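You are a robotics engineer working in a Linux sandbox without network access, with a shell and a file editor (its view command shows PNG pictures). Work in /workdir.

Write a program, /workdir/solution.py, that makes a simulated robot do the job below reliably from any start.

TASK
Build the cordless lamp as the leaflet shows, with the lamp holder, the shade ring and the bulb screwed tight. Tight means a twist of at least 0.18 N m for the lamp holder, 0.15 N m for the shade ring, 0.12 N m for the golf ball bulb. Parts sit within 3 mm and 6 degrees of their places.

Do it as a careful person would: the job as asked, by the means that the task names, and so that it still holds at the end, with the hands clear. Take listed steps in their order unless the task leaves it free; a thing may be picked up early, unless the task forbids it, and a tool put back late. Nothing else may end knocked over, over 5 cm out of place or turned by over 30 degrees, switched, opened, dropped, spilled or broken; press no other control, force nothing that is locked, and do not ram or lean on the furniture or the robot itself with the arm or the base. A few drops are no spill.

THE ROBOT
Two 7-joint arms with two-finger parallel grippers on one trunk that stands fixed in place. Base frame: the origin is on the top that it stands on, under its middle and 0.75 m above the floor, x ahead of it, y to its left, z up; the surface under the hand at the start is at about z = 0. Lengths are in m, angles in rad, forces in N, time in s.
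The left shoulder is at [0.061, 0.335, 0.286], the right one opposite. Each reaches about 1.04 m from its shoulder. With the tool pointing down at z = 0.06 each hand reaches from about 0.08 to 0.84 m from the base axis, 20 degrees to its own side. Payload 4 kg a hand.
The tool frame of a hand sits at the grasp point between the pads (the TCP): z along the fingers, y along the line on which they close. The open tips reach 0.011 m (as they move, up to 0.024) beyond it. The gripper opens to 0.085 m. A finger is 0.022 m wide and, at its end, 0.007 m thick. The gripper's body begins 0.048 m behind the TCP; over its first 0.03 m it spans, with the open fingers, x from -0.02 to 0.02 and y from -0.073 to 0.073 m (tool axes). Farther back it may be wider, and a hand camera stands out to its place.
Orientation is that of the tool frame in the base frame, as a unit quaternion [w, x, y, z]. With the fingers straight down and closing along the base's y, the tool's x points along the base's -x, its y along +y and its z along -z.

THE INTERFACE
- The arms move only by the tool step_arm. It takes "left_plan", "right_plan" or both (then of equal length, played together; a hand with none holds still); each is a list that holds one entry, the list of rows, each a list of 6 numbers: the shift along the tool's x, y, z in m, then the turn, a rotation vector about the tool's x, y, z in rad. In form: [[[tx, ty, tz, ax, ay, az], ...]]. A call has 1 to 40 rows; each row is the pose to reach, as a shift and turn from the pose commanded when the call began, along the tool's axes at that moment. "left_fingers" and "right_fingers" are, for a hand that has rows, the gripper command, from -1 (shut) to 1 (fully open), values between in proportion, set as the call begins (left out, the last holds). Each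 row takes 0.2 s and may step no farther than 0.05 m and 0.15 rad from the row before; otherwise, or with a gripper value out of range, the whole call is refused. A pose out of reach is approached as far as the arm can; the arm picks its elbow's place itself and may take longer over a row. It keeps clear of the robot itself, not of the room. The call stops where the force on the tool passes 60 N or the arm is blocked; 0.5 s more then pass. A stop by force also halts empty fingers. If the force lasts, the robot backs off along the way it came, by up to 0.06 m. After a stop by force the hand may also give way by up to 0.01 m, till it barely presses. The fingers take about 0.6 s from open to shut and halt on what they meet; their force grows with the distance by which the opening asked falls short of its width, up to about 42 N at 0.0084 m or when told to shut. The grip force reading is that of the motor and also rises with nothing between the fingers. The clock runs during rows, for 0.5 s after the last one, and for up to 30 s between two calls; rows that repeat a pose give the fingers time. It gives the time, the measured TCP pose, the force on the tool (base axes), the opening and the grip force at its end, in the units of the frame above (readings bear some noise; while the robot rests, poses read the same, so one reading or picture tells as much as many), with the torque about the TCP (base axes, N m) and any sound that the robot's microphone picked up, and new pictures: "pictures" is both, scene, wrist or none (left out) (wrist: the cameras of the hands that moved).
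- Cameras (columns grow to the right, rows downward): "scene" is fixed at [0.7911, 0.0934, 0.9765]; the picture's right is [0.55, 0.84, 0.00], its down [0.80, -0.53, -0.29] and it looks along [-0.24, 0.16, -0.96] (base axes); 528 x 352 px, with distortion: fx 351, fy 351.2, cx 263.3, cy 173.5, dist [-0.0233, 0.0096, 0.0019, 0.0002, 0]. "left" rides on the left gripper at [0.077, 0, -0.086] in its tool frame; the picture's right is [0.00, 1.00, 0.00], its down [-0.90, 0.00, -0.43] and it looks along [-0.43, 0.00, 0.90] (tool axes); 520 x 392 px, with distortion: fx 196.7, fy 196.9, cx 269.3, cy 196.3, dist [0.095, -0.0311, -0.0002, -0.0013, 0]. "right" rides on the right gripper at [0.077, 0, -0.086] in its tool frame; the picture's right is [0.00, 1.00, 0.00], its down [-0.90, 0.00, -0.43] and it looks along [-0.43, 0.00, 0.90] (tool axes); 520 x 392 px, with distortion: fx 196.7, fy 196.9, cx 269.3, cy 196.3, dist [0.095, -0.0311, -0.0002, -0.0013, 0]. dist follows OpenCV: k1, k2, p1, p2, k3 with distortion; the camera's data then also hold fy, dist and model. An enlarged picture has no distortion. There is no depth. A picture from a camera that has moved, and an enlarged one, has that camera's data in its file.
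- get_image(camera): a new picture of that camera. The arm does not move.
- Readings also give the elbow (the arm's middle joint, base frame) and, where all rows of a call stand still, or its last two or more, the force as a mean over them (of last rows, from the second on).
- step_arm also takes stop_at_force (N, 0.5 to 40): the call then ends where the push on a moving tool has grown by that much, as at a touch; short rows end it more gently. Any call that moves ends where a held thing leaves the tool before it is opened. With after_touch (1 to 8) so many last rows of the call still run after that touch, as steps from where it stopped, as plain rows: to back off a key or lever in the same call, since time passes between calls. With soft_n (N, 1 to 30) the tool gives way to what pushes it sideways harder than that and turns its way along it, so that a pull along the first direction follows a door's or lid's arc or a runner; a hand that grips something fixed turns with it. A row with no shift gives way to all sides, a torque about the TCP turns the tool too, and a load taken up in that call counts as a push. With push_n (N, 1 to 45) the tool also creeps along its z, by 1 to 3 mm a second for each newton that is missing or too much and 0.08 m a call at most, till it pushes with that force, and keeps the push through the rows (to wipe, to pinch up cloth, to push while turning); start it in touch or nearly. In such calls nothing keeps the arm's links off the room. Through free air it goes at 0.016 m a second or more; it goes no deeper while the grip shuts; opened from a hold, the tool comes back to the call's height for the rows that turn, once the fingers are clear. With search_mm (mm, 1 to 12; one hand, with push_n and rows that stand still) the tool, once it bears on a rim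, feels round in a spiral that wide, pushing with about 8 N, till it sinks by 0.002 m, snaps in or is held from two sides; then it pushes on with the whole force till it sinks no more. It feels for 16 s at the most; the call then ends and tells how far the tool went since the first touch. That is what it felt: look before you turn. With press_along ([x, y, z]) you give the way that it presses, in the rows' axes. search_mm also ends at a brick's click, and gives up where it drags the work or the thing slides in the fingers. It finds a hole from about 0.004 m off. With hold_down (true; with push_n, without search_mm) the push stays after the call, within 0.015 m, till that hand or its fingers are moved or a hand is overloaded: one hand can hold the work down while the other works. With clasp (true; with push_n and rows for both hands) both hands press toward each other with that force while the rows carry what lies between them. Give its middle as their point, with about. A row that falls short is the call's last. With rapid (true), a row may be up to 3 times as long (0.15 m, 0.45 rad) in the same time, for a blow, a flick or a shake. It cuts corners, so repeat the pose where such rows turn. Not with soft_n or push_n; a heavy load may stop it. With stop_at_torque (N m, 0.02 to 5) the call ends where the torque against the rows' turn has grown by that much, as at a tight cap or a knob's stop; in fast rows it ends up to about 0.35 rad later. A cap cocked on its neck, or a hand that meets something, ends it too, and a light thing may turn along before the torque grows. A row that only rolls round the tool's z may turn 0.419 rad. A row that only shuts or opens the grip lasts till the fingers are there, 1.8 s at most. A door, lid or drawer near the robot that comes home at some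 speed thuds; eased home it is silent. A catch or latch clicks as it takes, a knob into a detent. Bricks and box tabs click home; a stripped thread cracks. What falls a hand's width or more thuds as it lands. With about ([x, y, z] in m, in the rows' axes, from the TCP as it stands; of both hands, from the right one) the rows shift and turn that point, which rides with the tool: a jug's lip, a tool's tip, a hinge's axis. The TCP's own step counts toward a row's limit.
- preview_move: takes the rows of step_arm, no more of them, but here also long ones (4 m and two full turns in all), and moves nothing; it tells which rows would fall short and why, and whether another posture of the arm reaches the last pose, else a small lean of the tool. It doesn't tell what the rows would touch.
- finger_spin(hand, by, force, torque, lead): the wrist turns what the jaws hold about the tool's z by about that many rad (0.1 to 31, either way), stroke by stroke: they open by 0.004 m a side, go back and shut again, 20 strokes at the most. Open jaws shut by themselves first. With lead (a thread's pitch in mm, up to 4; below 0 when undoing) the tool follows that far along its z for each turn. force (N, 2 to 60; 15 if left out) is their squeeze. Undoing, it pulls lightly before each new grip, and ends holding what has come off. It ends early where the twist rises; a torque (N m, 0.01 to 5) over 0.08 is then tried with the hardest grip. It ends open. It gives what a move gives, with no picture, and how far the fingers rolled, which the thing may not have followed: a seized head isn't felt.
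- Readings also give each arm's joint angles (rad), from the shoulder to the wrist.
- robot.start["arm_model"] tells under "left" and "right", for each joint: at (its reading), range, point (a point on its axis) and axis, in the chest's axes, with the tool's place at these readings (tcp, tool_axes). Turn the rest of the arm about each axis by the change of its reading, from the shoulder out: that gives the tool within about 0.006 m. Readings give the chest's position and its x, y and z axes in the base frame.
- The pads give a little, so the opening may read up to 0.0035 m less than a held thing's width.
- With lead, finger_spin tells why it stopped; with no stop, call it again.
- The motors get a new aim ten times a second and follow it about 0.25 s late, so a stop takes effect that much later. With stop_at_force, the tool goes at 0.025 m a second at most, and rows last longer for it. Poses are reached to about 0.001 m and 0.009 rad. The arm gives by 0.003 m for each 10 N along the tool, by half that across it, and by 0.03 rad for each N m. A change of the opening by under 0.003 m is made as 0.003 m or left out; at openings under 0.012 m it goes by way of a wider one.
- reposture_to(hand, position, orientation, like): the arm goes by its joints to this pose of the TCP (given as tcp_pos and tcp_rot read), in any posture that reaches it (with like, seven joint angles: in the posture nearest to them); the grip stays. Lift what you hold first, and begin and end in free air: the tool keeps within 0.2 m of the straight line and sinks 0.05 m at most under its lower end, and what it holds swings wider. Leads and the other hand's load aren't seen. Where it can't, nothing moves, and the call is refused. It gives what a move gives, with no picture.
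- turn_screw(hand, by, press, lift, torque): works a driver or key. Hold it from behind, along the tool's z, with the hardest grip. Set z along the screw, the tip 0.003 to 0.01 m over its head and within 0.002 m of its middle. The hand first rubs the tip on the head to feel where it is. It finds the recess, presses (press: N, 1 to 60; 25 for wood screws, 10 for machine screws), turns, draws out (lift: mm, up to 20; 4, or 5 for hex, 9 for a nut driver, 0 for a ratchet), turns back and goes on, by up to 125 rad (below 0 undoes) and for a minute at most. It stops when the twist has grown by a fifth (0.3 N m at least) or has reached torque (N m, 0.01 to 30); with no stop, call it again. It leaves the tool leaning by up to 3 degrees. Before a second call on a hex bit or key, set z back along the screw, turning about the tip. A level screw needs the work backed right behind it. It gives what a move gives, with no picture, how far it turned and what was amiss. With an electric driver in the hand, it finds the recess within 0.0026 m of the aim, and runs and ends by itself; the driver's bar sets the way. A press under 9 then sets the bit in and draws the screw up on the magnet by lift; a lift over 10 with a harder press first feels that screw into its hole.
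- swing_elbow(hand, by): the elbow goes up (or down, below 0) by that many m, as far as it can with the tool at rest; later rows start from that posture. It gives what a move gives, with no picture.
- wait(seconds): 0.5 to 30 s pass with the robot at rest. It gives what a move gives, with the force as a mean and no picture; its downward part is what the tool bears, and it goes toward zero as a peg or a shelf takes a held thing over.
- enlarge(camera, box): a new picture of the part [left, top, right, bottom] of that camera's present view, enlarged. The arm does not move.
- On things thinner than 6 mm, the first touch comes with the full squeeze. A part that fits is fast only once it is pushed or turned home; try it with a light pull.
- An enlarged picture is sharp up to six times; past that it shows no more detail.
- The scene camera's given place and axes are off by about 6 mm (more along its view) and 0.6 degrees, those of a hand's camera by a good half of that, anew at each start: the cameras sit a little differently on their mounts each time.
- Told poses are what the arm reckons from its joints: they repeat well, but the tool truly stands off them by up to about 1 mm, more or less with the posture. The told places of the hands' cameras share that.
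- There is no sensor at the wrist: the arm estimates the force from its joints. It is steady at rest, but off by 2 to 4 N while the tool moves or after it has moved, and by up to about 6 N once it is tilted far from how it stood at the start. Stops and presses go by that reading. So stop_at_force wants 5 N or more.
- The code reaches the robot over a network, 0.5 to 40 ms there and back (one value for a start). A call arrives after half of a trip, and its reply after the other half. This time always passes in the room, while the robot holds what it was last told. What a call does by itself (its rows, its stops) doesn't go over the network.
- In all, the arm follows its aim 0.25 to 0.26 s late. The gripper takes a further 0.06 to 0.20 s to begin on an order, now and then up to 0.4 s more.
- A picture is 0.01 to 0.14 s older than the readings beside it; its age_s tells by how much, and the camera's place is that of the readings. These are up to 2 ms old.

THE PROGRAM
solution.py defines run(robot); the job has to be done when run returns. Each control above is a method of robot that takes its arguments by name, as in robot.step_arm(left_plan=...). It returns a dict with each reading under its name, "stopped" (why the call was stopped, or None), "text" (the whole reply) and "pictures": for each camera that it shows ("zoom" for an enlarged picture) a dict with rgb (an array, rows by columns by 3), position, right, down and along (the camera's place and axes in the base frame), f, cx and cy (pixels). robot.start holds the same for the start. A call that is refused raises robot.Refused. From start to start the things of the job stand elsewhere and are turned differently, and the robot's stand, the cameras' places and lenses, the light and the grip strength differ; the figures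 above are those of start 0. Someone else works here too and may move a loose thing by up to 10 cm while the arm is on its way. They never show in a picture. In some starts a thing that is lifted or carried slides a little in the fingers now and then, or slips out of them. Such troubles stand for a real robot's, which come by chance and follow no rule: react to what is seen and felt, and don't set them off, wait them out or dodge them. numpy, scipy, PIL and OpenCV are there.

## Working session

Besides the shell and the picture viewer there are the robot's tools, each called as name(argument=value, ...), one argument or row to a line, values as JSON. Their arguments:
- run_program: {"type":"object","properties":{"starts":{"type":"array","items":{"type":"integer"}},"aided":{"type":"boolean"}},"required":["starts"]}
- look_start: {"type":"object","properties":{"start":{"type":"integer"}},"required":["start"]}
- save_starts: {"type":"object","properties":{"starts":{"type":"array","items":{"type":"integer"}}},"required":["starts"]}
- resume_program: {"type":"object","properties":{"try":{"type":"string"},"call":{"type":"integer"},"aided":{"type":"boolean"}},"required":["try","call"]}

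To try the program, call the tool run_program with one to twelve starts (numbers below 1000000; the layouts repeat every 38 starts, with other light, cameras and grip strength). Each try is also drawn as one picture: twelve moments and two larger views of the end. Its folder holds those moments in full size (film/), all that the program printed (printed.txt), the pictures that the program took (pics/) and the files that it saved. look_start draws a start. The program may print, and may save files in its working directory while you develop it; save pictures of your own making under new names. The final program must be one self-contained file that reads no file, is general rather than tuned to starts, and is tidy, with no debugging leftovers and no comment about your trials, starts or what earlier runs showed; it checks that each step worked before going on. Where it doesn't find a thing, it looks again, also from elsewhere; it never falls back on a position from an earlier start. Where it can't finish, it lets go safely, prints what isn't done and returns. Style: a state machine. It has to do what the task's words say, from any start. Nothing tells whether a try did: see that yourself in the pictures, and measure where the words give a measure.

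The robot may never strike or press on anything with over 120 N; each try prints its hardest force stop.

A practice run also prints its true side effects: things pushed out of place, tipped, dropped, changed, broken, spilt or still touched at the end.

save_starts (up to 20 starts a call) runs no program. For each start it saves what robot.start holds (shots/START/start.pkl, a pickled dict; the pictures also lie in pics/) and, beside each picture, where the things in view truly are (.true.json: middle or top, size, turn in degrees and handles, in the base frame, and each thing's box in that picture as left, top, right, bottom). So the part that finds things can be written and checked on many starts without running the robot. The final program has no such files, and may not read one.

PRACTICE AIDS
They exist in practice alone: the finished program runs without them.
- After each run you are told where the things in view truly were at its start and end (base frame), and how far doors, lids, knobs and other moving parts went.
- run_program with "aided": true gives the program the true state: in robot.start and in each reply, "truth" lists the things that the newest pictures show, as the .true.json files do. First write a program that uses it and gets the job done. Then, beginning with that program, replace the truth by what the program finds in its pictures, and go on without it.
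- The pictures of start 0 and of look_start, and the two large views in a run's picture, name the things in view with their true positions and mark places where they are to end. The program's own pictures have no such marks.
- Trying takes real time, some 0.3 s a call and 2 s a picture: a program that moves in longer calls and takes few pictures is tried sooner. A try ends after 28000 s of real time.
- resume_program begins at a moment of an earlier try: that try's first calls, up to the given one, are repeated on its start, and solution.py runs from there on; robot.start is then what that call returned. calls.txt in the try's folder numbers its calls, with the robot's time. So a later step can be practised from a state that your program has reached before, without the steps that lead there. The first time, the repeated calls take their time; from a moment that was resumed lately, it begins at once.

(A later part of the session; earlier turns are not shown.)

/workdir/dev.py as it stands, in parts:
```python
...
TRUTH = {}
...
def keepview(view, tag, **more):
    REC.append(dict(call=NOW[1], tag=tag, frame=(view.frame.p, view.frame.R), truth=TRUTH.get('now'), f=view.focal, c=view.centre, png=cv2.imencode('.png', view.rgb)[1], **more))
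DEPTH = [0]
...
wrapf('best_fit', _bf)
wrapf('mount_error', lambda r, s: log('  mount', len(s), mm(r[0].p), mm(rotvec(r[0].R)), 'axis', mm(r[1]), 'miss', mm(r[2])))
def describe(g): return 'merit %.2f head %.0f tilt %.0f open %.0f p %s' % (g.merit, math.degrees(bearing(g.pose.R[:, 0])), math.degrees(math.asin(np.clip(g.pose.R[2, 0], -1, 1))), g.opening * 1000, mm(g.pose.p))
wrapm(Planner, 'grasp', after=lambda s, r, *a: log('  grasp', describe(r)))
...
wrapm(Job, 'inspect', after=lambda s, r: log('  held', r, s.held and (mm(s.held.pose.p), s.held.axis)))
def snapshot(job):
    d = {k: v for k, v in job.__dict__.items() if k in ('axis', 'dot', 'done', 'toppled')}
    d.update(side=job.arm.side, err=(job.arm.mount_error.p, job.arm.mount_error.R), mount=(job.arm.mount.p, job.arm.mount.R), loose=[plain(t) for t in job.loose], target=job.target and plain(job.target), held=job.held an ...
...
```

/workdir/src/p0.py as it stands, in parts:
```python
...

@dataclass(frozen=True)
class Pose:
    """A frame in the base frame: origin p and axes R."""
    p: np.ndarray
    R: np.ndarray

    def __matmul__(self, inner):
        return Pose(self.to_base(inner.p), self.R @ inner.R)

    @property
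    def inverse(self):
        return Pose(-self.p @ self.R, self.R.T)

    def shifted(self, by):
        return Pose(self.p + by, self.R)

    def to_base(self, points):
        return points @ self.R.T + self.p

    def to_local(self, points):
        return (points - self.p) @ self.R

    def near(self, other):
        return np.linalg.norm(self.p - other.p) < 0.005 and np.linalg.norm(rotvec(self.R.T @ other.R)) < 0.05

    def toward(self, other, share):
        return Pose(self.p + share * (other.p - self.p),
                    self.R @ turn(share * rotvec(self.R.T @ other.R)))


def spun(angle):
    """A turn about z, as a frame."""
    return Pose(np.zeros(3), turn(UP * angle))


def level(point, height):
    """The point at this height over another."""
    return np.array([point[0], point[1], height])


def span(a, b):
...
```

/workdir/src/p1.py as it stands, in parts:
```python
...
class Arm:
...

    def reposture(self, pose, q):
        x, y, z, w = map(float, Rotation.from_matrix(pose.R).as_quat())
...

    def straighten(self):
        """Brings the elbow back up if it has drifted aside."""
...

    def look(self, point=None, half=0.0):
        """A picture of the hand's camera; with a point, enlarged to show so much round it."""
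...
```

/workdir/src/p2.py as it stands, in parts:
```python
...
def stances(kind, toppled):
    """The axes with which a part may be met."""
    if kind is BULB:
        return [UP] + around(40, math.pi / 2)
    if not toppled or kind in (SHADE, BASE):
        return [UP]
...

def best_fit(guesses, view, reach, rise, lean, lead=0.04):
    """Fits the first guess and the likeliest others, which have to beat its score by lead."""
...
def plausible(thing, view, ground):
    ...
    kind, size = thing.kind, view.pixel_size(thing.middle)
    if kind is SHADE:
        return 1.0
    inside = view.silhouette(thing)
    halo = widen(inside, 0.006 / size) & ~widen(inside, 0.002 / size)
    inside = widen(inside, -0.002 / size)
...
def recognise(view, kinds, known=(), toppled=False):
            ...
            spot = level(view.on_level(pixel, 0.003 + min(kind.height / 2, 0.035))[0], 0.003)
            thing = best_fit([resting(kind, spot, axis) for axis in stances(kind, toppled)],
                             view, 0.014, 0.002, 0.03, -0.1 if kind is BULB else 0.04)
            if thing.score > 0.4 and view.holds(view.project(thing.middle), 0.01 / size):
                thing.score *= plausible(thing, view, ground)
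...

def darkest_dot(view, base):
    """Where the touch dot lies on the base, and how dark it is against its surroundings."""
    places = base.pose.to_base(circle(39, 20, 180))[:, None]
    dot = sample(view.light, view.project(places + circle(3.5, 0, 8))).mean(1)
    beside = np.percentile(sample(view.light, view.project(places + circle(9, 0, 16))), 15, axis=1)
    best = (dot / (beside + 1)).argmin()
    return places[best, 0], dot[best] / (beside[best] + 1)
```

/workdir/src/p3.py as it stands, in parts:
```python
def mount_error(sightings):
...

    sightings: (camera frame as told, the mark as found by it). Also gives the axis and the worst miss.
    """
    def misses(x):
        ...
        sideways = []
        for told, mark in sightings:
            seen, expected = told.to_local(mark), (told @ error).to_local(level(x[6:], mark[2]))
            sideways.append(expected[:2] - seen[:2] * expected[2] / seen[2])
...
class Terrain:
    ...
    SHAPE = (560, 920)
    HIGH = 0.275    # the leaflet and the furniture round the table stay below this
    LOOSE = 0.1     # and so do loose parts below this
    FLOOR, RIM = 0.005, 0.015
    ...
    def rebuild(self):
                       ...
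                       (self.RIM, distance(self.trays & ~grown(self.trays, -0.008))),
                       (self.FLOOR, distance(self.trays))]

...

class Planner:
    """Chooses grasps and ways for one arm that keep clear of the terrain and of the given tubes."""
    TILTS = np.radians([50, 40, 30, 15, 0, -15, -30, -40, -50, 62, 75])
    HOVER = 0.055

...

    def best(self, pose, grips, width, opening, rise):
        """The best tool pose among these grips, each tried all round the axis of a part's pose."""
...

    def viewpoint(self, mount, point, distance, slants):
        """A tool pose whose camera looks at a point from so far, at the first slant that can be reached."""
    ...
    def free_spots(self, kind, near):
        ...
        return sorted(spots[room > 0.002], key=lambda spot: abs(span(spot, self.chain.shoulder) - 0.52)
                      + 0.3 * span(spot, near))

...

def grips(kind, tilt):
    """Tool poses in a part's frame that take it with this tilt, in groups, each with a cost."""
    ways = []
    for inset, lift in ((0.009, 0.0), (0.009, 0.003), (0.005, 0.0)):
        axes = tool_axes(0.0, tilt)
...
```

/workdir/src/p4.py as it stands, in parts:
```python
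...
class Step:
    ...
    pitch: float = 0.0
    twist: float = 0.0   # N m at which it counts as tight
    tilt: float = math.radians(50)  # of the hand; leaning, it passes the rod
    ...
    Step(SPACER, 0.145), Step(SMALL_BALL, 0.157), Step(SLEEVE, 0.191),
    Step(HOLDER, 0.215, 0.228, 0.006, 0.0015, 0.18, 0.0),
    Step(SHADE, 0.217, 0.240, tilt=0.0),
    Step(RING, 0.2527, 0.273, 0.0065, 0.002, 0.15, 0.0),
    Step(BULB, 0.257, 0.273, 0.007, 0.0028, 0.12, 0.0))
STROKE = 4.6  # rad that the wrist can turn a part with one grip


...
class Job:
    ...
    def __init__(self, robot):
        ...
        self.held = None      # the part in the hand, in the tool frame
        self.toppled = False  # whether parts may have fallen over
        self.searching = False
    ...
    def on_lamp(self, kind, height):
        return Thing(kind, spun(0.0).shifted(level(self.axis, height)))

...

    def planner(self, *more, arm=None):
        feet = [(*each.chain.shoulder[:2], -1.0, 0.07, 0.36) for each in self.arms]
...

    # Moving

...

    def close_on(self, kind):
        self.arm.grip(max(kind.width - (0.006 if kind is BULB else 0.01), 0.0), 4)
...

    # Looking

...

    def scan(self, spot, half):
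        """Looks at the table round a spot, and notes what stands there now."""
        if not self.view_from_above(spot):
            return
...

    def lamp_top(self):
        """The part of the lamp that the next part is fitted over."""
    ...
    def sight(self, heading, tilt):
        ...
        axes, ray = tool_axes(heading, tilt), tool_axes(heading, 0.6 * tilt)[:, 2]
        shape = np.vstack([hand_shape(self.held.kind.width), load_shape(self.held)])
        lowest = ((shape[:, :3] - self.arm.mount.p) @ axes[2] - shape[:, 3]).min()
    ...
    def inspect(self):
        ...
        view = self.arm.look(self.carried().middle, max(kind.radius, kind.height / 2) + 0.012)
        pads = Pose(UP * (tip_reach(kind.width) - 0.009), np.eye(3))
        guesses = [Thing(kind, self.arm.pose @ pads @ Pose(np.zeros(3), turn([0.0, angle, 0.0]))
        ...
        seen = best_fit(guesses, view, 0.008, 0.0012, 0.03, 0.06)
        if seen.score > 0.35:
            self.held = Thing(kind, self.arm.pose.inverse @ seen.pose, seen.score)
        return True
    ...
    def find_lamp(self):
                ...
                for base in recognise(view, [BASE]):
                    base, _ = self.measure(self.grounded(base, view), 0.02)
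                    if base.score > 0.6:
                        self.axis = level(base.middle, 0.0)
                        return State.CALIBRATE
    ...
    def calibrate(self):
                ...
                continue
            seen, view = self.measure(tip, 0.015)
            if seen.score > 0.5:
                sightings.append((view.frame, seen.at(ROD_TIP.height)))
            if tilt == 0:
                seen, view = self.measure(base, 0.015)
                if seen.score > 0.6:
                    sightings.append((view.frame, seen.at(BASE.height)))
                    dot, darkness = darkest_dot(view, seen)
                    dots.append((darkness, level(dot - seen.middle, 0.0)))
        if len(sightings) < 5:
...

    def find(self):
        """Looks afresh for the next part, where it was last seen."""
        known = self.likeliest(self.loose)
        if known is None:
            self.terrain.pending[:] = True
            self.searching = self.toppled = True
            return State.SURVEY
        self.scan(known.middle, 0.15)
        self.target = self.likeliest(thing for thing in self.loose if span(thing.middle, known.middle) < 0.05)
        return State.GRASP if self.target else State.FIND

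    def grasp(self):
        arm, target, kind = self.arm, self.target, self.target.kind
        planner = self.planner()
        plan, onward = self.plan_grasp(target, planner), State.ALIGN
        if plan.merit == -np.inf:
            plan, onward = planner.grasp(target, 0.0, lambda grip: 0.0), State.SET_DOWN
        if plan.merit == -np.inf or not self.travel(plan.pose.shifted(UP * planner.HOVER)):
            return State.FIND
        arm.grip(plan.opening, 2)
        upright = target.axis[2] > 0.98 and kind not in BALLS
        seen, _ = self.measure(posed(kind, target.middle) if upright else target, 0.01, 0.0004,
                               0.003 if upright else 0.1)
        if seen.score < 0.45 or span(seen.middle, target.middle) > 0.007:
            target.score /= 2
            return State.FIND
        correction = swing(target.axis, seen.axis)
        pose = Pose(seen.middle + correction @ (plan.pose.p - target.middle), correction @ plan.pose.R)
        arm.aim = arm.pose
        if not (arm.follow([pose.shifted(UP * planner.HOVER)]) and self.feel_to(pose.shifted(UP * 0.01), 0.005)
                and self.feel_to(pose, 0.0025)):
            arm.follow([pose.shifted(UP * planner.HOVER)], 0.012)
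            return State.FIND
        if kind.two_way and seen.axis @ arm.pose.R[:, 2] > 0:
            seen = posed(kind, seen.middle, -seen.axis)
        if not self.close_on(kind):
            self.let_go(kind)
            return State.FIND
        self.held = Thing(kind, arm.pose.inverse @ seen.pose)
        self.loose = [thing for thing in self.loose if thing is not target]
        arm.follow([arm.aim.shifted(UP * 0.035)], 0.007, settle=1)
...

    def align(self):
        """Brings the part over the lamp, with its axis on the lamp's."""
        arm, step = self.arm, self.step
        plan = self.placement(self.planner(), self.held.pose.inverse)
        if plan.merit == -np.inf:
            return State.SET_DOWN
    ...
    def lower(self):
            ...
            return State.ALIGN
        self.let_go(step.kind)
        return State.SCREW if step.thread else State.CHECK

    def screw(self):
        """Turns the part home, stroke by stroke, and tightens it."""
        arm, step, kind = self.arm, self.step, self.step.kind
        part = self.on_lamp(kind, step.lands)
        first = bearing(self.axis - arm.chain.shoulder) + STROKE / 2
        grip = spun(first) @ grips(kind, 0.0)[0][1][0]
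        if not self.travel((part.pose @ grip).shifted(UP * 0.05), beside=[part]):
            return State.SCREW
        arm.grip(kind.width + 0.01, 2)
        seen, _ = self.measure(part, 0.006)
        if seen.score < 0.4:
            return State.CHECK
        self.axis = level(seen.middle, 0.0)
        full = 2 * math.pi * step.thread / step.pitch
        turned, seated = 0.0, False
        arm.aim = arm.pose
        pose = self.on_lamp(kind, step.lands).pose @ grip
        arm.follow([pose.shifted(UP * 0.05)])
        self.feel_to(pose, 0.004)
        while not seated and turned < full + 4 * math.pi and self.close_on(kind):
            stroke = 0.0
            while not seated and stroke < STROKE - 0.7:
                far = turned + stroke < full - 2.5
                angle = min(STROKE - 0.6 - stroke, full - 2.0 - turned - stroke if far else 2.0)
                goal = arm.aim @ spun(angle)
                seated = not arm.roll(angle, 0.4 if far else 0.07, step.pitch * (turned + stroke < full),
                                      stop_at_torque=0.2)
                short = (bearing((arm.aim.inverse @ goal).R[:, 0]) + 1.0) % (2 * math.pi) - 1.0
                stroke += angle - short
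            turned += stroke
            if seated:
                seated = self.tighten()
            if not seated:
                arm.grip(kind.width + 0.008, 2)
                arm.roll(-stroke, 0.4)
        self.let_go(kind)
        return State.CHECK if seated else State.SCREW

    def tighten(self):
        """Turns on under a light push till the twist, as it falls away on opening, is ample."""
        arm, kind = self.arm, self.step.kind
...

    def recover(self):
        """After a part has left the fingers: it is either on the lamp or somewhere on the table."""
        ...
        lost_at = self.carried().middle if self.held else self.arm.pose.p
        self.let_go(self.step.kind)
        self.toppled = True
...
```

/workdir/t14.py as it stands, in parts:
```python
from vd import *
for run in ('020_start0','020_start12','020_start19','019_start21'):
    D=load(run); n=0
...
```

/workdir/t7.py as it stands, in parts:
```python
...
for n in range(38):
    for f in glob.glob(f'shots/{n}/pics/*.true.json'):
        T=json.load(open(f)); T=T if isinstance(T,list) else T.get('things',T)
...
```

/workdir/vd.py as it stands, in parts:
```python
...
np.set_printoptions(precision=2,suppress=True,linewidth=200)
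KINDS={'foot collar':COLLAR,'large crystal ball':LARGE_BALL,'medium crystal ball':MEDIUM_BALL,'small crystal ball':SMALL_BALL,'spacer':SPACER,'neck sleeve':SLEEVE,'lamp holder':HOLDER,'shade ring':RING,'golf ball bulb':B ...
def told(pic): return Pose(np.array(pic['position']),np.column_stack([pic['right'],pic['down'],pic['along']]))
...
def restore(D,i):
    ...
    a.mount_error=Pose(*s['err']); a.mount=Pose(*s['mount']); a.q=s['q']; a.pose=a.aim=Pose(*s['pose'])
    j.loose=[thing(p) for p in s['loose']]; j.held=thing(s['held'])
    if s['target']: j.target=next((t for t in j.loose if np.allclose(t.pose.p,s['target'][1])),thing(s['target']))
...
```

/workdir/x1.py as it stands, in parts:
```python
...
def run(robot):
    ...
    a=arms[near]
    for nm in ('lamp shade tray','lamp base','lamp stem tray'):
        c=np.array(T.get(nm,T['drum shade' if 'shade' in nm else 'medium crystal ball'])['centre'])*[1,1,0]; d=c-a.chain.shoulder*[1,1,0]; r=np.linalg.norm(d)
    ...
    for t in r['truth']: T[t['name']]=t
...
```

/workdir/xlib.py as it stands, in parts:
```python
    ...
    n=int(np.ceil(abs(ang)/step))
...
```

```bash
cd /workdir && python3 - <<'E'
from ed import *
between('p1','    def reposture(','    def straighten','')
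between('p1','    def roll(','    def look','''    def roll(self, angle, stride, advance=0.0):
        """Turns the tool about its z while it advances along it. True if it ran to its end."""
        count = math.ceil(abs(angle) / stride)
        rows = [[0.0, 0.0, float(advance * share), 0.0, 0.0, float(angle * share)]
                for share in np.arange(1, count + 1) / count]
        return self.send(rows, self.aim @ Pose(UP * advance, turn(UP * angle)))

''')
sub('p2','''    if kind is BULB:
        return [UP] + around(40, math.pi / 2)
''','',
'''def best_fit(''','''def bulb_stances(view, pixel):
    """The axes that a bulb with its globe at this pixel may have: if it lies, its grey cap shows."""
    axes = np.array(around(40, math.pi / 2))
    caps = view.project(view.on_level(pixel, BULB.radius + 0.003) - 0.026 * axes)
    return [UP, *axes[sample(view.grey.astype(np.float32), caps[None])[0] > 0.3]]


def best_fit(''',
'''            thing = best_fit([resting(kind, spot, axis) for axis in stances(kind, toppled)],
                             view, 0.014, 0.002, 0.03, -0.1 if kind is BULB else 0.04)
''','''            axes, lead = (bulb_stances(view, pixel), -0.17) if kind is BULB else (stances(kind, toppled), 0.04)
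            thing = best_fit([resting(kind, spot, axis) for axis in axes], view, 0.014, 0.002, 0.03, lead)
''')
between('p2','def darkest_dot',None,'''def darkest_dot(view, base):
    """Brightness against its surroundings, and offset, of the touch dot on the base's near half."""
    offsets = circle(39, 0, 180)
    offsets = offsets[offsets @ (view.frame.p - base.middle) > 0]
    places = (base.at(BASE.height) + offsets)[:, None]
    dot = sample(view.light, view.project(places + circle(4.5, 0, 12))).mean(1)
    beside = np.percentile(sample(view.light, view.project(places + circle(9, 0, 16))), 15, axis=1)
    best = (dot / (beside + 1)).argmin()
    return float(dot[best] / (beside[best] + 1)), offsets[best]


def spoked(shade, view):
    """The shade with the x of its frame along one of its three spokes."""
    pixels = view.project(shade.pose.to_base(np.array([circle(radius, 34, 360) for radius in range(30, 62, 2)])))
    tone = np.sqrt(sample(view.light, pixels))
    ridge = np.maximum((tone - np.roll(tone, 4, 1)) * (tone - np.roll(tone, -4, 1)), 0) ** 0.5
    votes = np.median(ridge * view.holds(pixels), 0).reshape(3, 120).sum(0)
    votes = votes + np.roll(votes, 1) + np.roll(votes, -1)
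    return Thing(SHADE, shade.pose @ spun(math.radians(votes.argmax())), shade.score)
''')
sub('p3','''    sightings: (camera frame as told, the mark as found by it). Also gives the axis and the worst miss.
''','''    sightings: (camera frame as told, the mark as found by it, its true height).
    Also gives the foot of the axis and the worst miss.
''','for told, mark in sightings','for told, mark, height in sightings','level(x[6:], mark[2])','level(x[6:], height)',
'''    HIGH = 0.275    # the leaflet and the furniture round the table stay below this
''','''    WALLS = 0.3     # farther than this from the table, anything may stand
    HIGH = 0.275    # the leaflet and the seats round the table stay below this
''','''                       (self.FLOOR, distance(self.trays))]''','''                       (self.FLOOR, distance(self.trays)), (np.inf, distance(~grown(self.table, self.WALLS)))]''')
between('p3','@dataclass\nclass Grasp','class Planner','''@dataclass(frozen=True)
class Grip:
    """A way to hold a part: the tool's pose in the part's frame, the width between the pads, and a cost."""
    pose: Pose
    width: float
    cost: float = 0.0


def grips(kind, tilt):
    """The grips that take a part with the tool leaning so far from its axis, the firmest first."""
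    axes = tool_axes(0.0, tilt)
    along, across = abs(math.cos(tilt)) + 1e-6, abs(math.sin(tilt)) + 1e-6
    for inset, lift, cost in ((0.009, 0.0, 0.0), (0.009, 0.003, 0.4), (0.005, 0.0, 0.6), (0.002, 0.0, 2.5)):
        height = max(kind.waist, inset * along + 0.011 * across + 0.002) + lift
        if height - min(inset / along, 0.011 / across) <= kind.ledge:
            back = axes[:, 2] * (tip_reach(kind.width) - inset)
            for side in (0.0789, -0.0789) if kind is SHADE else (0.0,):
                yield Grip(Pose(np.array([0.0, side, height]) - back, axes), kind.width, cost)


def end_grips(kind):
    """The grips that take a lying part by its two ends."""
    for (inset, cost), roll in product(((0.009, 1.0), (0.005, 1.3)), (-math.pi / 2, math.pi / 2)):
        axes = tool_axes(0.0, math.pi / 2) @ turn(UP * roll)
        yield Grip(Pose(UP * kind.height / 2 - axes[:, 2] * (tip_reach(kind.height) - inset), axes), kind.height, cost)


@dataclass
class Grasp:
    """A tool pose at a part, the width held, the opening to come and go with, and how good it is."""
    pose: Pose = None
    width: float = 0.0
    opening: float = 0.0
    merit: float = -np.inf

    def __bool__(self):
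        return bool(self.merit > -np.inf)


''')
between('p3','\n\ndef grips(kind, tilt):\n    """Tool poses',None,'')
sub('p3','    TILTS = np.radians([50, 40, 30, 15, 0, -15, -30, -40, -50, 62, 75])\n','    TILTS = np.radians([way * tilt for tilt in (0, 15, 30, 40, 50, 62, 75, 90, 105, 120, 135) for way in (1, -1)][1:])\n')
between('p3','    def best(self','    def viewpoint','''    def best(self, pose, grip, spare, rise, ways=24):
        """The best tool pose with this grip, tried in so many ways round the axis of a part's pose."""
        poses = [pose @ spun(2 * math.pi * i / ways) @ grip.pose for i in range(ways)]
        poses = [pose for pose in poses if pose.R[2, 2] < -0.15]
        if not poses:
            return Grasp()
        merits = self.rate(poses, (grip.width + 0.006, grip.width + spare), rise)
        return Grasp(poses[merits.argmax()], grip.width, grip.width + spare, merits.max() - grip.cost)

    def placement(self, seat, grip, rise):
        """The best way to bring a part to its seat. The shade's spokes keep to the seat's."""
        return self.best(seat.pose, grip, 0.008, rise, 3 if seat.kind is SHADE else 24)

    def grasp(self, thing, favourite, onward):
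        """The best grasp. favourite: the best tilt of the tool; onward: a grip's merit for what follows."""
        kind, best, lying = thing.kind, Grasp(), abs(thing.axis[2]) < 0.7
        ends = [thing] + [posed(kind, thing.middle, -thing.axis)] * int(lying and kind.two_way)
        families = [(3 * abs(tilt - favourite), list(grips(kind, tilt))) for tilt in self.TILTS]
        if lying and kind.height < FULL_OPEN - 0.02:
            families.append((0.0, list(end_grips(kind))))
        for cost, family in sorted(families, key=lambda family: family[0]):
            extra = onward(family[0]) - min(cost, 3.0) if family else -np.inf
            for grip, (spare, tight), end in product(family, ((0.016, 0.0), (0.008, 0.5)), ends):
                if extra - grip.cost - tight + 2.7 > best.merit:
                    grasp = self.best(end.pose, grip, 0.028 if kind is SHADE else spare, self.HOVER)
                    grasp.merit += extra - tight
                    best = max(best, grasp, key=lambda grasp: grasp.merit)
        return best

''')
sub('p3','''                      + 0.3 * span(spot, near))''','''                      + 0.3 * span(spot, near) + 0.1 * (spot[2] < terrain.FLOOR))''')

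sub('p4','    twist: float = 0.0   # N m at which it counts as tight','    twist: float = 0.0   # N m to tighten it to, well over what the job asks',
'''    Step(HOLDER, 0.215, 0.228, 0.006, 0.0015, 0.18, 0.0),''','''    Step(HOLDER, 0.215, 0.228, 0.006, 0.0015, 0.36, 0.0),''',
'0.0065, 0.002, 0.15, 0.0','0.006, 0.002, 0.25, 0.0','0.0028, 0.12, 0.0','0.0028, 0.22, 0.0',
'STROKE = 4.6  # rad that the wrist can turn a part with one grip\n','STROKE = 3.2  # rad that the wrist turns a part with one grip\nNIP = 0.25    # and near its seat\n',
'''        self.toppled = False  # whether''','''        self.width = 0.0      # by which it is held
        self.doubted = []     # places where a close look belied the first
        self.turned = 0.0     # rad that the part has been screwed on
        self.toppled = False  # whether''',
'''        return Thing(kind, spun(0.0).shifted(level(self.axis, height)))''','''        """A part on the lamp's axis. Its x points away from the touch dot, as a spoke does in the leaflet."""
        return Thing(kind, spun(0.0 if self.dot is None else bearing(-self.dot)).shifted(level(self.axis, height)))''')
between('p4','    def planner(','    # Moving','''    def planner(self, *more, arm=None, but=None):
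        """A planner that minds what is known and some more things, but one."""
        arm = arm or self.arm
        tubes = [(*each.chain.shoulder[:2], -1.0, 0.07, 0.36) for each in self.arms]
        if self.axis is not None:
            tubes += [(*each.pose.p[:2], -1.0, 0.12, 1.0) for each in self.arms if each is not arm]
        tubes += [tube for thing in [*self.lamp(), *self.loose, *more] if thing is not but for tube in columns(thing)]
        return Planner(arm.chain, self.terrain, tubes)

    def likeliest(self, things):
        """The thing among these that is most likely the next part."""
        def belief(thing):
            return thing.score * 0.9 ** sum(span(thing.middle, place) < 0.01 for place in self.doubted)

        return max((thing for thing in things if thing.kind is self.step.kind and belief(thing) > 0.55),
                   key=belief, default=None)

    def carried(self):
        """The held part in the base frame."""
        return Thing(self.held.kind, self.arm.pose @ self.held.pose)

    def present_grip(self):
        return Grip(self.held.pose.inverse, self.width)

    def holding(self):
        return self.held is not None and self.fingers_halted()

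    def fingers_halted(self):
        return max(self.width - 0.0042, 0.0003) < self.arm.width < self.width + 0.004

    def placement(self, planner, grip):
        step = self.step
        return planner.placement(self.on_lamp(step.kind, step.lands), grip, step.meets + 0.015 - step.lands)

    def plan_grasp(self, thing, to_fit=True):
        """A grasp with which the part can be fitted, or one that will do to move it."""
        planner = self.planner(thing) if abs(thing.axis[2]) > 0.7 else self.planner(but=thing)
        if to_fit:
            return planner.grasp(thing, self.step.tilt, lambda grip: self.placement(planner, grip).merit)
        return planner.grasp(thing, angle_between(thing.axis, UP), lambda grip: 0.0)

''')
between('p4','    def close_on(','    # Looking','''    def close_on(self, width):
        """Grips something so wide, the bulb more gently. True if it is there."""
        self.width = width
        self.arm.grip(max(width - (0.006 if self.step.kind is BULB else 0.01), 0.0), 4)
        return self.fingers_halted()

    def let_go(self):
        """Opens the fingers a little and draws the hand straight up."""
        self.arm.grip(self.width + (0.02 if self.step.kind is SHADE else 0.008), 3)
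        self.held = None
        self.arm.follow([self.arm.aim.shifted(UP * 0.04)], 0.012)

    def rest(self, arm):
        """Folds an arm over its own foot."""
        heading = math.copysign(0.3, arm.chain.shoulder[1])
        place = level(arm.chain.shoulder, 0.45) + 0.2 * turn(UP * heading)[:, 0]
        return self.travel(Pose(place, tool_axes(heading)), arm)

''')
sub('p4','''    def scan(self, spot, half):
        """Looks at the table round a spot, and notes what stands there now."""
        if not self.view_from_above(spot):''','''    def scan(self, spot, half, aside=0.0):
        """Looks at the table round a spot, and notes what stands there now."""
        if not self.view_from_above(spot + aside):''',
'hand_shape(self.held.kind.width)','hand_shape(self.width)','tip_reach(kind.width) - 0.009','tip_reach(self.width) - 0.009',
'''        if seen.score > 0.35:
            self.held =''','''        if kind is SHADE:
            seen = spoked(seen, view)
        if seen.score > 0.35:
            self.held =''',
'''    def lamp_top(self):''','''    def centre_on(self, part):
        """Takes the lamp's axis from a look at a part on it. True if the part is there."""
        seen, _ = self.measure(part, 0.012)
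        if seen.score > 0.45:
            self.axis = level(seen.middle, 0.0)
        return seen.score > 0.45

    def find_dot(self):
        """Looks down past the stem for the touch dot, first on the side where it was."""
        for angle in (0.0, 2.1, -2.1):
            base = self.on_lamp(BASE, 0.0)
            if self.view_from_above((base.pose @ spun(angle)).to_base(np.array([-0.09, 0.0, 0.0]))):
                brightness, dot = darkest_dot(self.arm.look(base.middle, BASE.radius + 0.01), base)
                if brightness < 0.65:
                    self.dot = dot
                    return

    def lamp_top(self):''',
'''            seen, view = self.measure(tip, 0.015)
            if seen.score > 0.5:
                sightings.append((view.frame, seen.at(ROD_TIP.height)))''','''            seen, view = self.measure(tip, 0.02)
            if seen.score > 0.45:
                sightings.append((view.frame, seen.at(ROD_TIP.height), tip.at(ROD_TIP.height)[2]))''',
'''                seen, view = self.measure(base, 0.015)
                if seen.score > 0.6:
                    sightings.append((view.frame, seen.at(BASE.height)))
                    dot, darkness = darkest_dot(view, seen)
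                    dots.append((darkness, level(dot - seen.middle, 0.0)))''','''                seen, view = self.measure(base, 0.02, rise=0.01)
                if seen.score > 0.6:
                    sightings.append((view.frame, seen.at(0.014), 0.014))
                    dots.append(darkest_dot(view, seen))''',
'base, _ = self.measure(self.grounded(base, view), 0.02)\n                    if base.score > 0.6:\n                        self.axis = level(base.middle, 0.0)',
'base, close = self.measure(self.grounded(base, view), 0.02, rise=0.01)\n                    if base.score > 0.6:\n                        self.axis = level(self.grounded(base, close).middle, 0.0)')
between('p4','    def find(self','    def align(','''    def find(self):
        """Looks afresh for the next part where it was last seen, each time from another side."""
        known = self.likeliest(self.loose)
        if known is None:
            if self.visits[self.done, State.SURVEY] > 2:
                return State.GIVE_UP
            self.terrain.pending = self.terrain.within(self.axis, 0.55)
            self.searching = self.toppled = True
            return State.SURVEY
        earlier = self.visits[self.done, State.FIND] - 1
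        self.scan(known.middle, 0.15, 0.05 * min(earlier, 1) * turn(UP * 2.4 * earlier)[:, 0])
        self.target = self.likeliest(thing for thing in self.loose if span(thing.middle, known.middle) < 0.05)
        return State.GRASP if self.target else State.FIND

    def grasp(self):
        """Hovers over the part, measures it once more, and takes it."""
        arm, target, kind = self.arm, self.target, self.target.kind
        plan, onward = self.plan_grasp(target), State.ALIGN
        if not plan:
            plan, onward = self.plan_grasp(target, to_fit=False), State.SET_DOWN
        if not plan or not self.travel(plan.pose.shifted(UP * Planner.HOVER)):
            return State.FIND
        arm.grip(plan.opening, 2)
        upright = target.axis[2] > 0.98 and kind not in BALLS
        seen, _ = self.measure(posed(kind, target.middle) if upright else target, 0.01, 0.0004,
                               0.003 if upright else 0.1)
        if seen.score < 0.45 or span(seen.middle, target.middle) > 0.007:
            self.doubted.append(target.middle)
            self.toppled = True
            return State.FIND
        correction = swing(target.axis, seen.axis)
        pose = Pose(seen.middle + correction @ (plan.pose.p - target.middle), correction @ plan.pose.R)
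        arm.aim = arm.pose
        if not (arm.follow([pose.shifted(UP * Planner.HOVER)]) and self.feel_to(pose.shifted(UP * 0.01), 0.005)
                and self.feel_to(pose, 0.0025)):
            arm.follow([pose.shifted(UP * Planner.HOVER)], 0.012)
            return State.FIND
        if kind.two_way and seen.axis @ arm.pose.R[:, 2] > 0:
            seen = posed(kind, seen.middle, -seen.axis)
        if not self.close_on(plan.width):
            self.let_go()
            return State.FIND
        self.held = Thing(kind, arm.pose.inverse @ seen.pose)
        self.loose = [thing for thing in self.loose if thing is not target]
        arm.follow([arm.aim.shifted(UP * 0.035)], 0.007, settle=1)
        return onward if self.inspect() else State.RECOVER

    def put_down(self, suits):
        """Puts the held part on a free spot of the table where it suits."""
        kind, planner = self.held.kind, self.planner()
        axes = [UP] * (kind is not BULB) + around(8, math.pi / 2) * (kind is not SHADE)
        for spot, axis in sorted(product(planner.free_spots(kind, self.arm.pose.p)[:20:2], axes),
                                 key=lambda choice: choice[1][2] < 0.5):
            thing = resting(kind, spot, axis)
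            plan = planner.placement(thing, self.present_grip(), planner.HOVER)
            if plan and suits(thing) and self.travel(plan.pose.shifted(UP * 0.02)):
                self.feel_to(plan.pose.shifted(UP * -0.002), 0.0015)
                self.let_go()
                thing.score = 1.0
                self.loose.append(thing)
                return True
            if not self.holding():
                break
        return False

    def set_down(self):
        """Moves a part that can't be fitted from this grip to where it can be taken anew."""
        if self.put_down(self.plan_grasp):
            return State.FIND
        return State.GIVE_UP if self.holding() else State.RECOVER

''')
sub('p4','''self.placement(self.planner(), self.held.pose.inverse)
        if plan.merit == -np.inf:''','''self.placement(self.planner(), self.present_grip())
        if not plan:''','''        self.let_go(step.kind)
        return State.SCREW if step.thread''','''        self.let_go()
        self.turned = 0.0
        return State.SCREW if step.thread''','self.let_go(self.step.kind)','self.let_go()')
between('p4','    def screw(','    def recover(','''    def screw(self):
        """Turns the part on in long strokes, and near its seat in short ones till it is tight."""
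        arm, step, kind = self.arm, self.step, self.step.kind
        full = 2 * math.pi * step.thread / step.pitch

        def height(turned):
            return step.lands - step.thread * min(turned / full, 1.0)

        grip = spun(bearing(self.axis - arm.chain.shoulder) + STROKE / 2) @ next(grips(kind, 0.0)).pose
        part = self.on_lamp(kind, height(self.turned))
        if not self.travel((part.pose @ grip).shifted(UP * 0.05), beside=[part]):
            return State.SCREW
        arm.grip(kind.width + 0.012, 2)
        if not self.centre_on(part):
            return State.CHECK
        pose = self.on_lamp(kind, height(self.turned)).pose @ grip
        arm.aim = arm.pose
        going = arm.follow([pose.shifted(UP * 0.05)]) and self.feel_to(pose, 0.004)
        wrist, twist, nips = 0.0, 0.0, 0
        while going and twist < step.twist and nips < 10 and self.turned < 2 * full:
            free = full - NIP - self.turned
            angle = NIP if nips or -6 * NIP < free < NIP else min(free, STROKE) if free > 0 else 4 * NIP
            if wrist + angle > STROKE + NIP:
                arm.roll(-wrist, 0.4)
                wrist = 0.0
            going = self.close_on(kind.width)
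            if going:
                twist = self.stroke(angle, height(self.turned) - height(self.turned + angle), 0.001 * min(nips, 3))
                wrist, self.turned = wrist + angle, self.turned + angle
                nips = nips + 1 if twist > 0.1 else 0
        self.let_go()
        self.centre_on(self.on_lamp(kind, step.seat))
        return State.CHECK if twist >= step.twist else State.SCREW

    def stroke(self, angle, sink, push):
        """One turn of the wrist. Gives the twist at its end: what falls away as the fingers open.

        The push keeps the base from turning on the table.
        """
        arm = self.arm
        arm.roll(angle, 0.4 if angle > 2 * NIP else 0.1, sink + push)
        loaded = arm.moment[2]
        arm.grip(self.width + 0.008, 3)
        twist = loaded - arm.moment[2]
        if push:
            arm.follow([arm.aim.shifted(UP * push)])
        return twist

    def check(self):
        """Looks whether the part is at its place: seen at a slant, a wrong height shows as a shift."""
        step = self.step
        part = self.on_lamp(step.kind, step.seat)
        for slants in ((0.6, 0.45), (-0.45, -0.3), (0.3, 0.15)):
            distance = max(0.26, 0.4 - step.seat)
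            if self.travel(self.planner(part).viewpoint(self.arm.mount, part.middle, distance, slants), beside=[part]):
                seen, _ = self.measure(part, 0.008)
                if seen.score > 0.35 and span(seen.middle, self.axis) < 0.0035:
                    self.done += 1
                    self.doubted, self.toppled = [], False
                    if step.kind is HOLDER:
                        self.find_dot()
                    return State.FIND if self.done < len(STEPS) else State.FINISH
        self.toppled = True
        return State.FIND

''')
s=open('dev.py').read()
s=s.replace("def describe(g): return 'merit","def describe(g): return 'none' if not g else 'merit").replace("log('  mount'","log('  MOUNT'")
s=s.replace("def snapshot(job)","""wrapm(Job, 'stroke', after=lambda s, r, *a: log('  TWIST %.2f' % r, 'at %.2f' % (s.turned + a[0]), np.round(a, 4)))
wrapf('darkest_dot', lambda r, v, b: log('  DOT %.2f %.0f' % (r[0], math.degrees(bearing(r[1]))), [x['yaw'] for x in TRUTH['now'] if x['name'] == 'lamp base']))
wrapf('spoked', lambda r, s, v: log('  SPOKE %.0f' % (math.degrees(bearing(r.pose.R[:, 0])) % 120), [x['yaw'] % 120 for x in TRUTH['now'] if x['name'] == 'drum shade']))
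def snapshot(job)""").replace("('axis', 'dot', 'done', 'toppled')","('axis', 'dot', 'done', 'toppled', 'width', 'turned')").replace("png=cv2.imencode('.png', view.rgb)[1]","png=cv2.imencode('.jpg', view.rgb, [cv2.IMWRITE_JPEG_QUALITY, 97, cv2.IMWRITE_JPEG_SAMPLING_FACTOR, cv2.IMWRITE_JPEG_SAMPLING_FACTOR_444])[1]")
open('dev.py','w').write(s)
s=open('vd.py').read().replace("j.held=thing(s['held'])","j.held=thing(s['held']); j.width=s.get('width',0); o=j.arms[s['side']!='right']; o.pose=Pose(o.chain.shoulder*[1,1.17,1]+[.19,0,.16],np.eye(3))"); open('vd.py','w').write(s)
E
./mk.sh; python3 -c "import cv2; print(cv2.__version__, cv2.IMWRITE_JPEG_SAMPLING_FACTOR_444)"
cat > t15.py <<'E'
from vd import *
D=load('020_start0')
def rect(t,x,grow=0):
    l=(t.places-x['centre'])@turn(UP*math.radians(x['yaw'])); return (abs(l[...,0])<x['size'][0]/2+grow)&(abs(l[...,1])<x['size'][1]/2+grow)
for n in map(int,sys.argv[1:]):
    T={}
    for f in glob.glob(f'shots/{n}/pics/*.true.json'):
        for x in json.load(open(f))['things']: T[x['name']]=x
    if not {'golf ball bulb','lamp shade tray','lamp base'}<=set(T): print(n,'missing'); continue
    b=T['golf ball bulb']; tr=T['lamp shade tray']
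    if b['tilt']<45: continue
    if n==int(sys.argv[1]): print(b)
    j=restore(D,0); t=j.terrain; t.labels[:]=1; t.labels[rect(t,tr)]=2; t.scanned[:]=True
    if 'cordless lamp leaflet' in T: t.labels[rect(t,T['cordless lamp leaflet'],.01)]=0
    t.rebuild(); j.axis=level(T['lamp base']['centre'],0); j.done=10; j.arm=j.arms[int(j.axis[1]<0)]
    for o in j.arms: o.pose=Pose(o.chain.shoulder*[1,1.17,1]+[.19,0,.16],np.eye(3))
    seat=level(np.array(tr['centre'])+turn(UP*math.radians(tr['yaw']))@[.0804,-.0996,0],.012)
    out=[]
    for yaw in range(0,360,45):
        bulb=posed(BULB,np.array(b['centre']),turn(UP*math.radians(yaw))[:,0])
        if min(span(bulb.at(h),seat)-r for h,r in((.031,.0175),(.007,.0066)))<0.0115: out.append('x'); continue
        j.loose=[bulb,posed(tube('peg',26,24),seat)]
        t0=time.time(); g=j.plan_grasp(bulb); tag='F'
        if not g: g=j.plan_grasp(bulb,False); tag='m'
        out.append(f'{tag}{g.merit:.1f}/{g.width*1000:.0f}' if g else 'NONE')
    print(n,'reach %.2f seat %.0f'%(span(bulb.middle,j.arm.chain.shoulder),1000*span(bulb.middle,seat)),*out,'%.1fs'%(time.time()-t0),flush=True)
E
timeout 550 python3 t15.py 0 12 21 1 2 3 6 7
```

```text
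1734 solution.py
4.12.0 1118481
{'name': 'golf ball bulb', 'centre': [0.313, 0.494, 0.022], 'size': [0.035, 0.035, 0.05], 'yaw': -59.0, 'tilt': 90, 'foot_top_z': [0.002, 0.043]}
0 reach 0.30 seat 72 F2.3/35 F1.8/35 F2.4/35 F2.2/35 m2.0/35 m2.1/35 m2.0/35 F2.4/35 0.5s
12 reach 0.67 seat 30 m1.3/50 x x m1.7/50 x x x m1.7/50 0.3s
21 missing
1 reach 0.31 seat 44 m1.6/50 F1.6/35 F2.3/35 m1.6/50 m1.6/50 m2.1/35 m2.3/35 F-0.8/35 0.5s
2 missing
3 missing
6 reach 0.37 seat 36 m1.4/50 m1.5/35 F1.9/35 x F1.5/35 m1.5/50 m0.9/50 F2.4/35 0.5s
7 reach 0.66 seat 32 m1.4/50 m2.0/35 x m1.7/50 m1.4/50 x x m1.7/50 0.4s
```

```bash
cd /workdir && wc -l src/*.py && ls
```

```text
  100 src/p0.py
  170 src/p1.py
  481 src/p2.py
  320 src/p3.py
  562 src/p4.py
 1633 total
__pycache__
dev.py
dv.py
ed.py
lg.sh
mk.sh
mont.py
old
pics
runs
shots
solution.py
src
st.py
start0
t1.py
t10.py
t11.py
t12.py
t13.py
t14.py
t15.py
t2.py
t3.py
t4.py
t5.py
t6.py
t7.py
t8.py
t9.py
v
vd.py
x1.py
xlib.py
```

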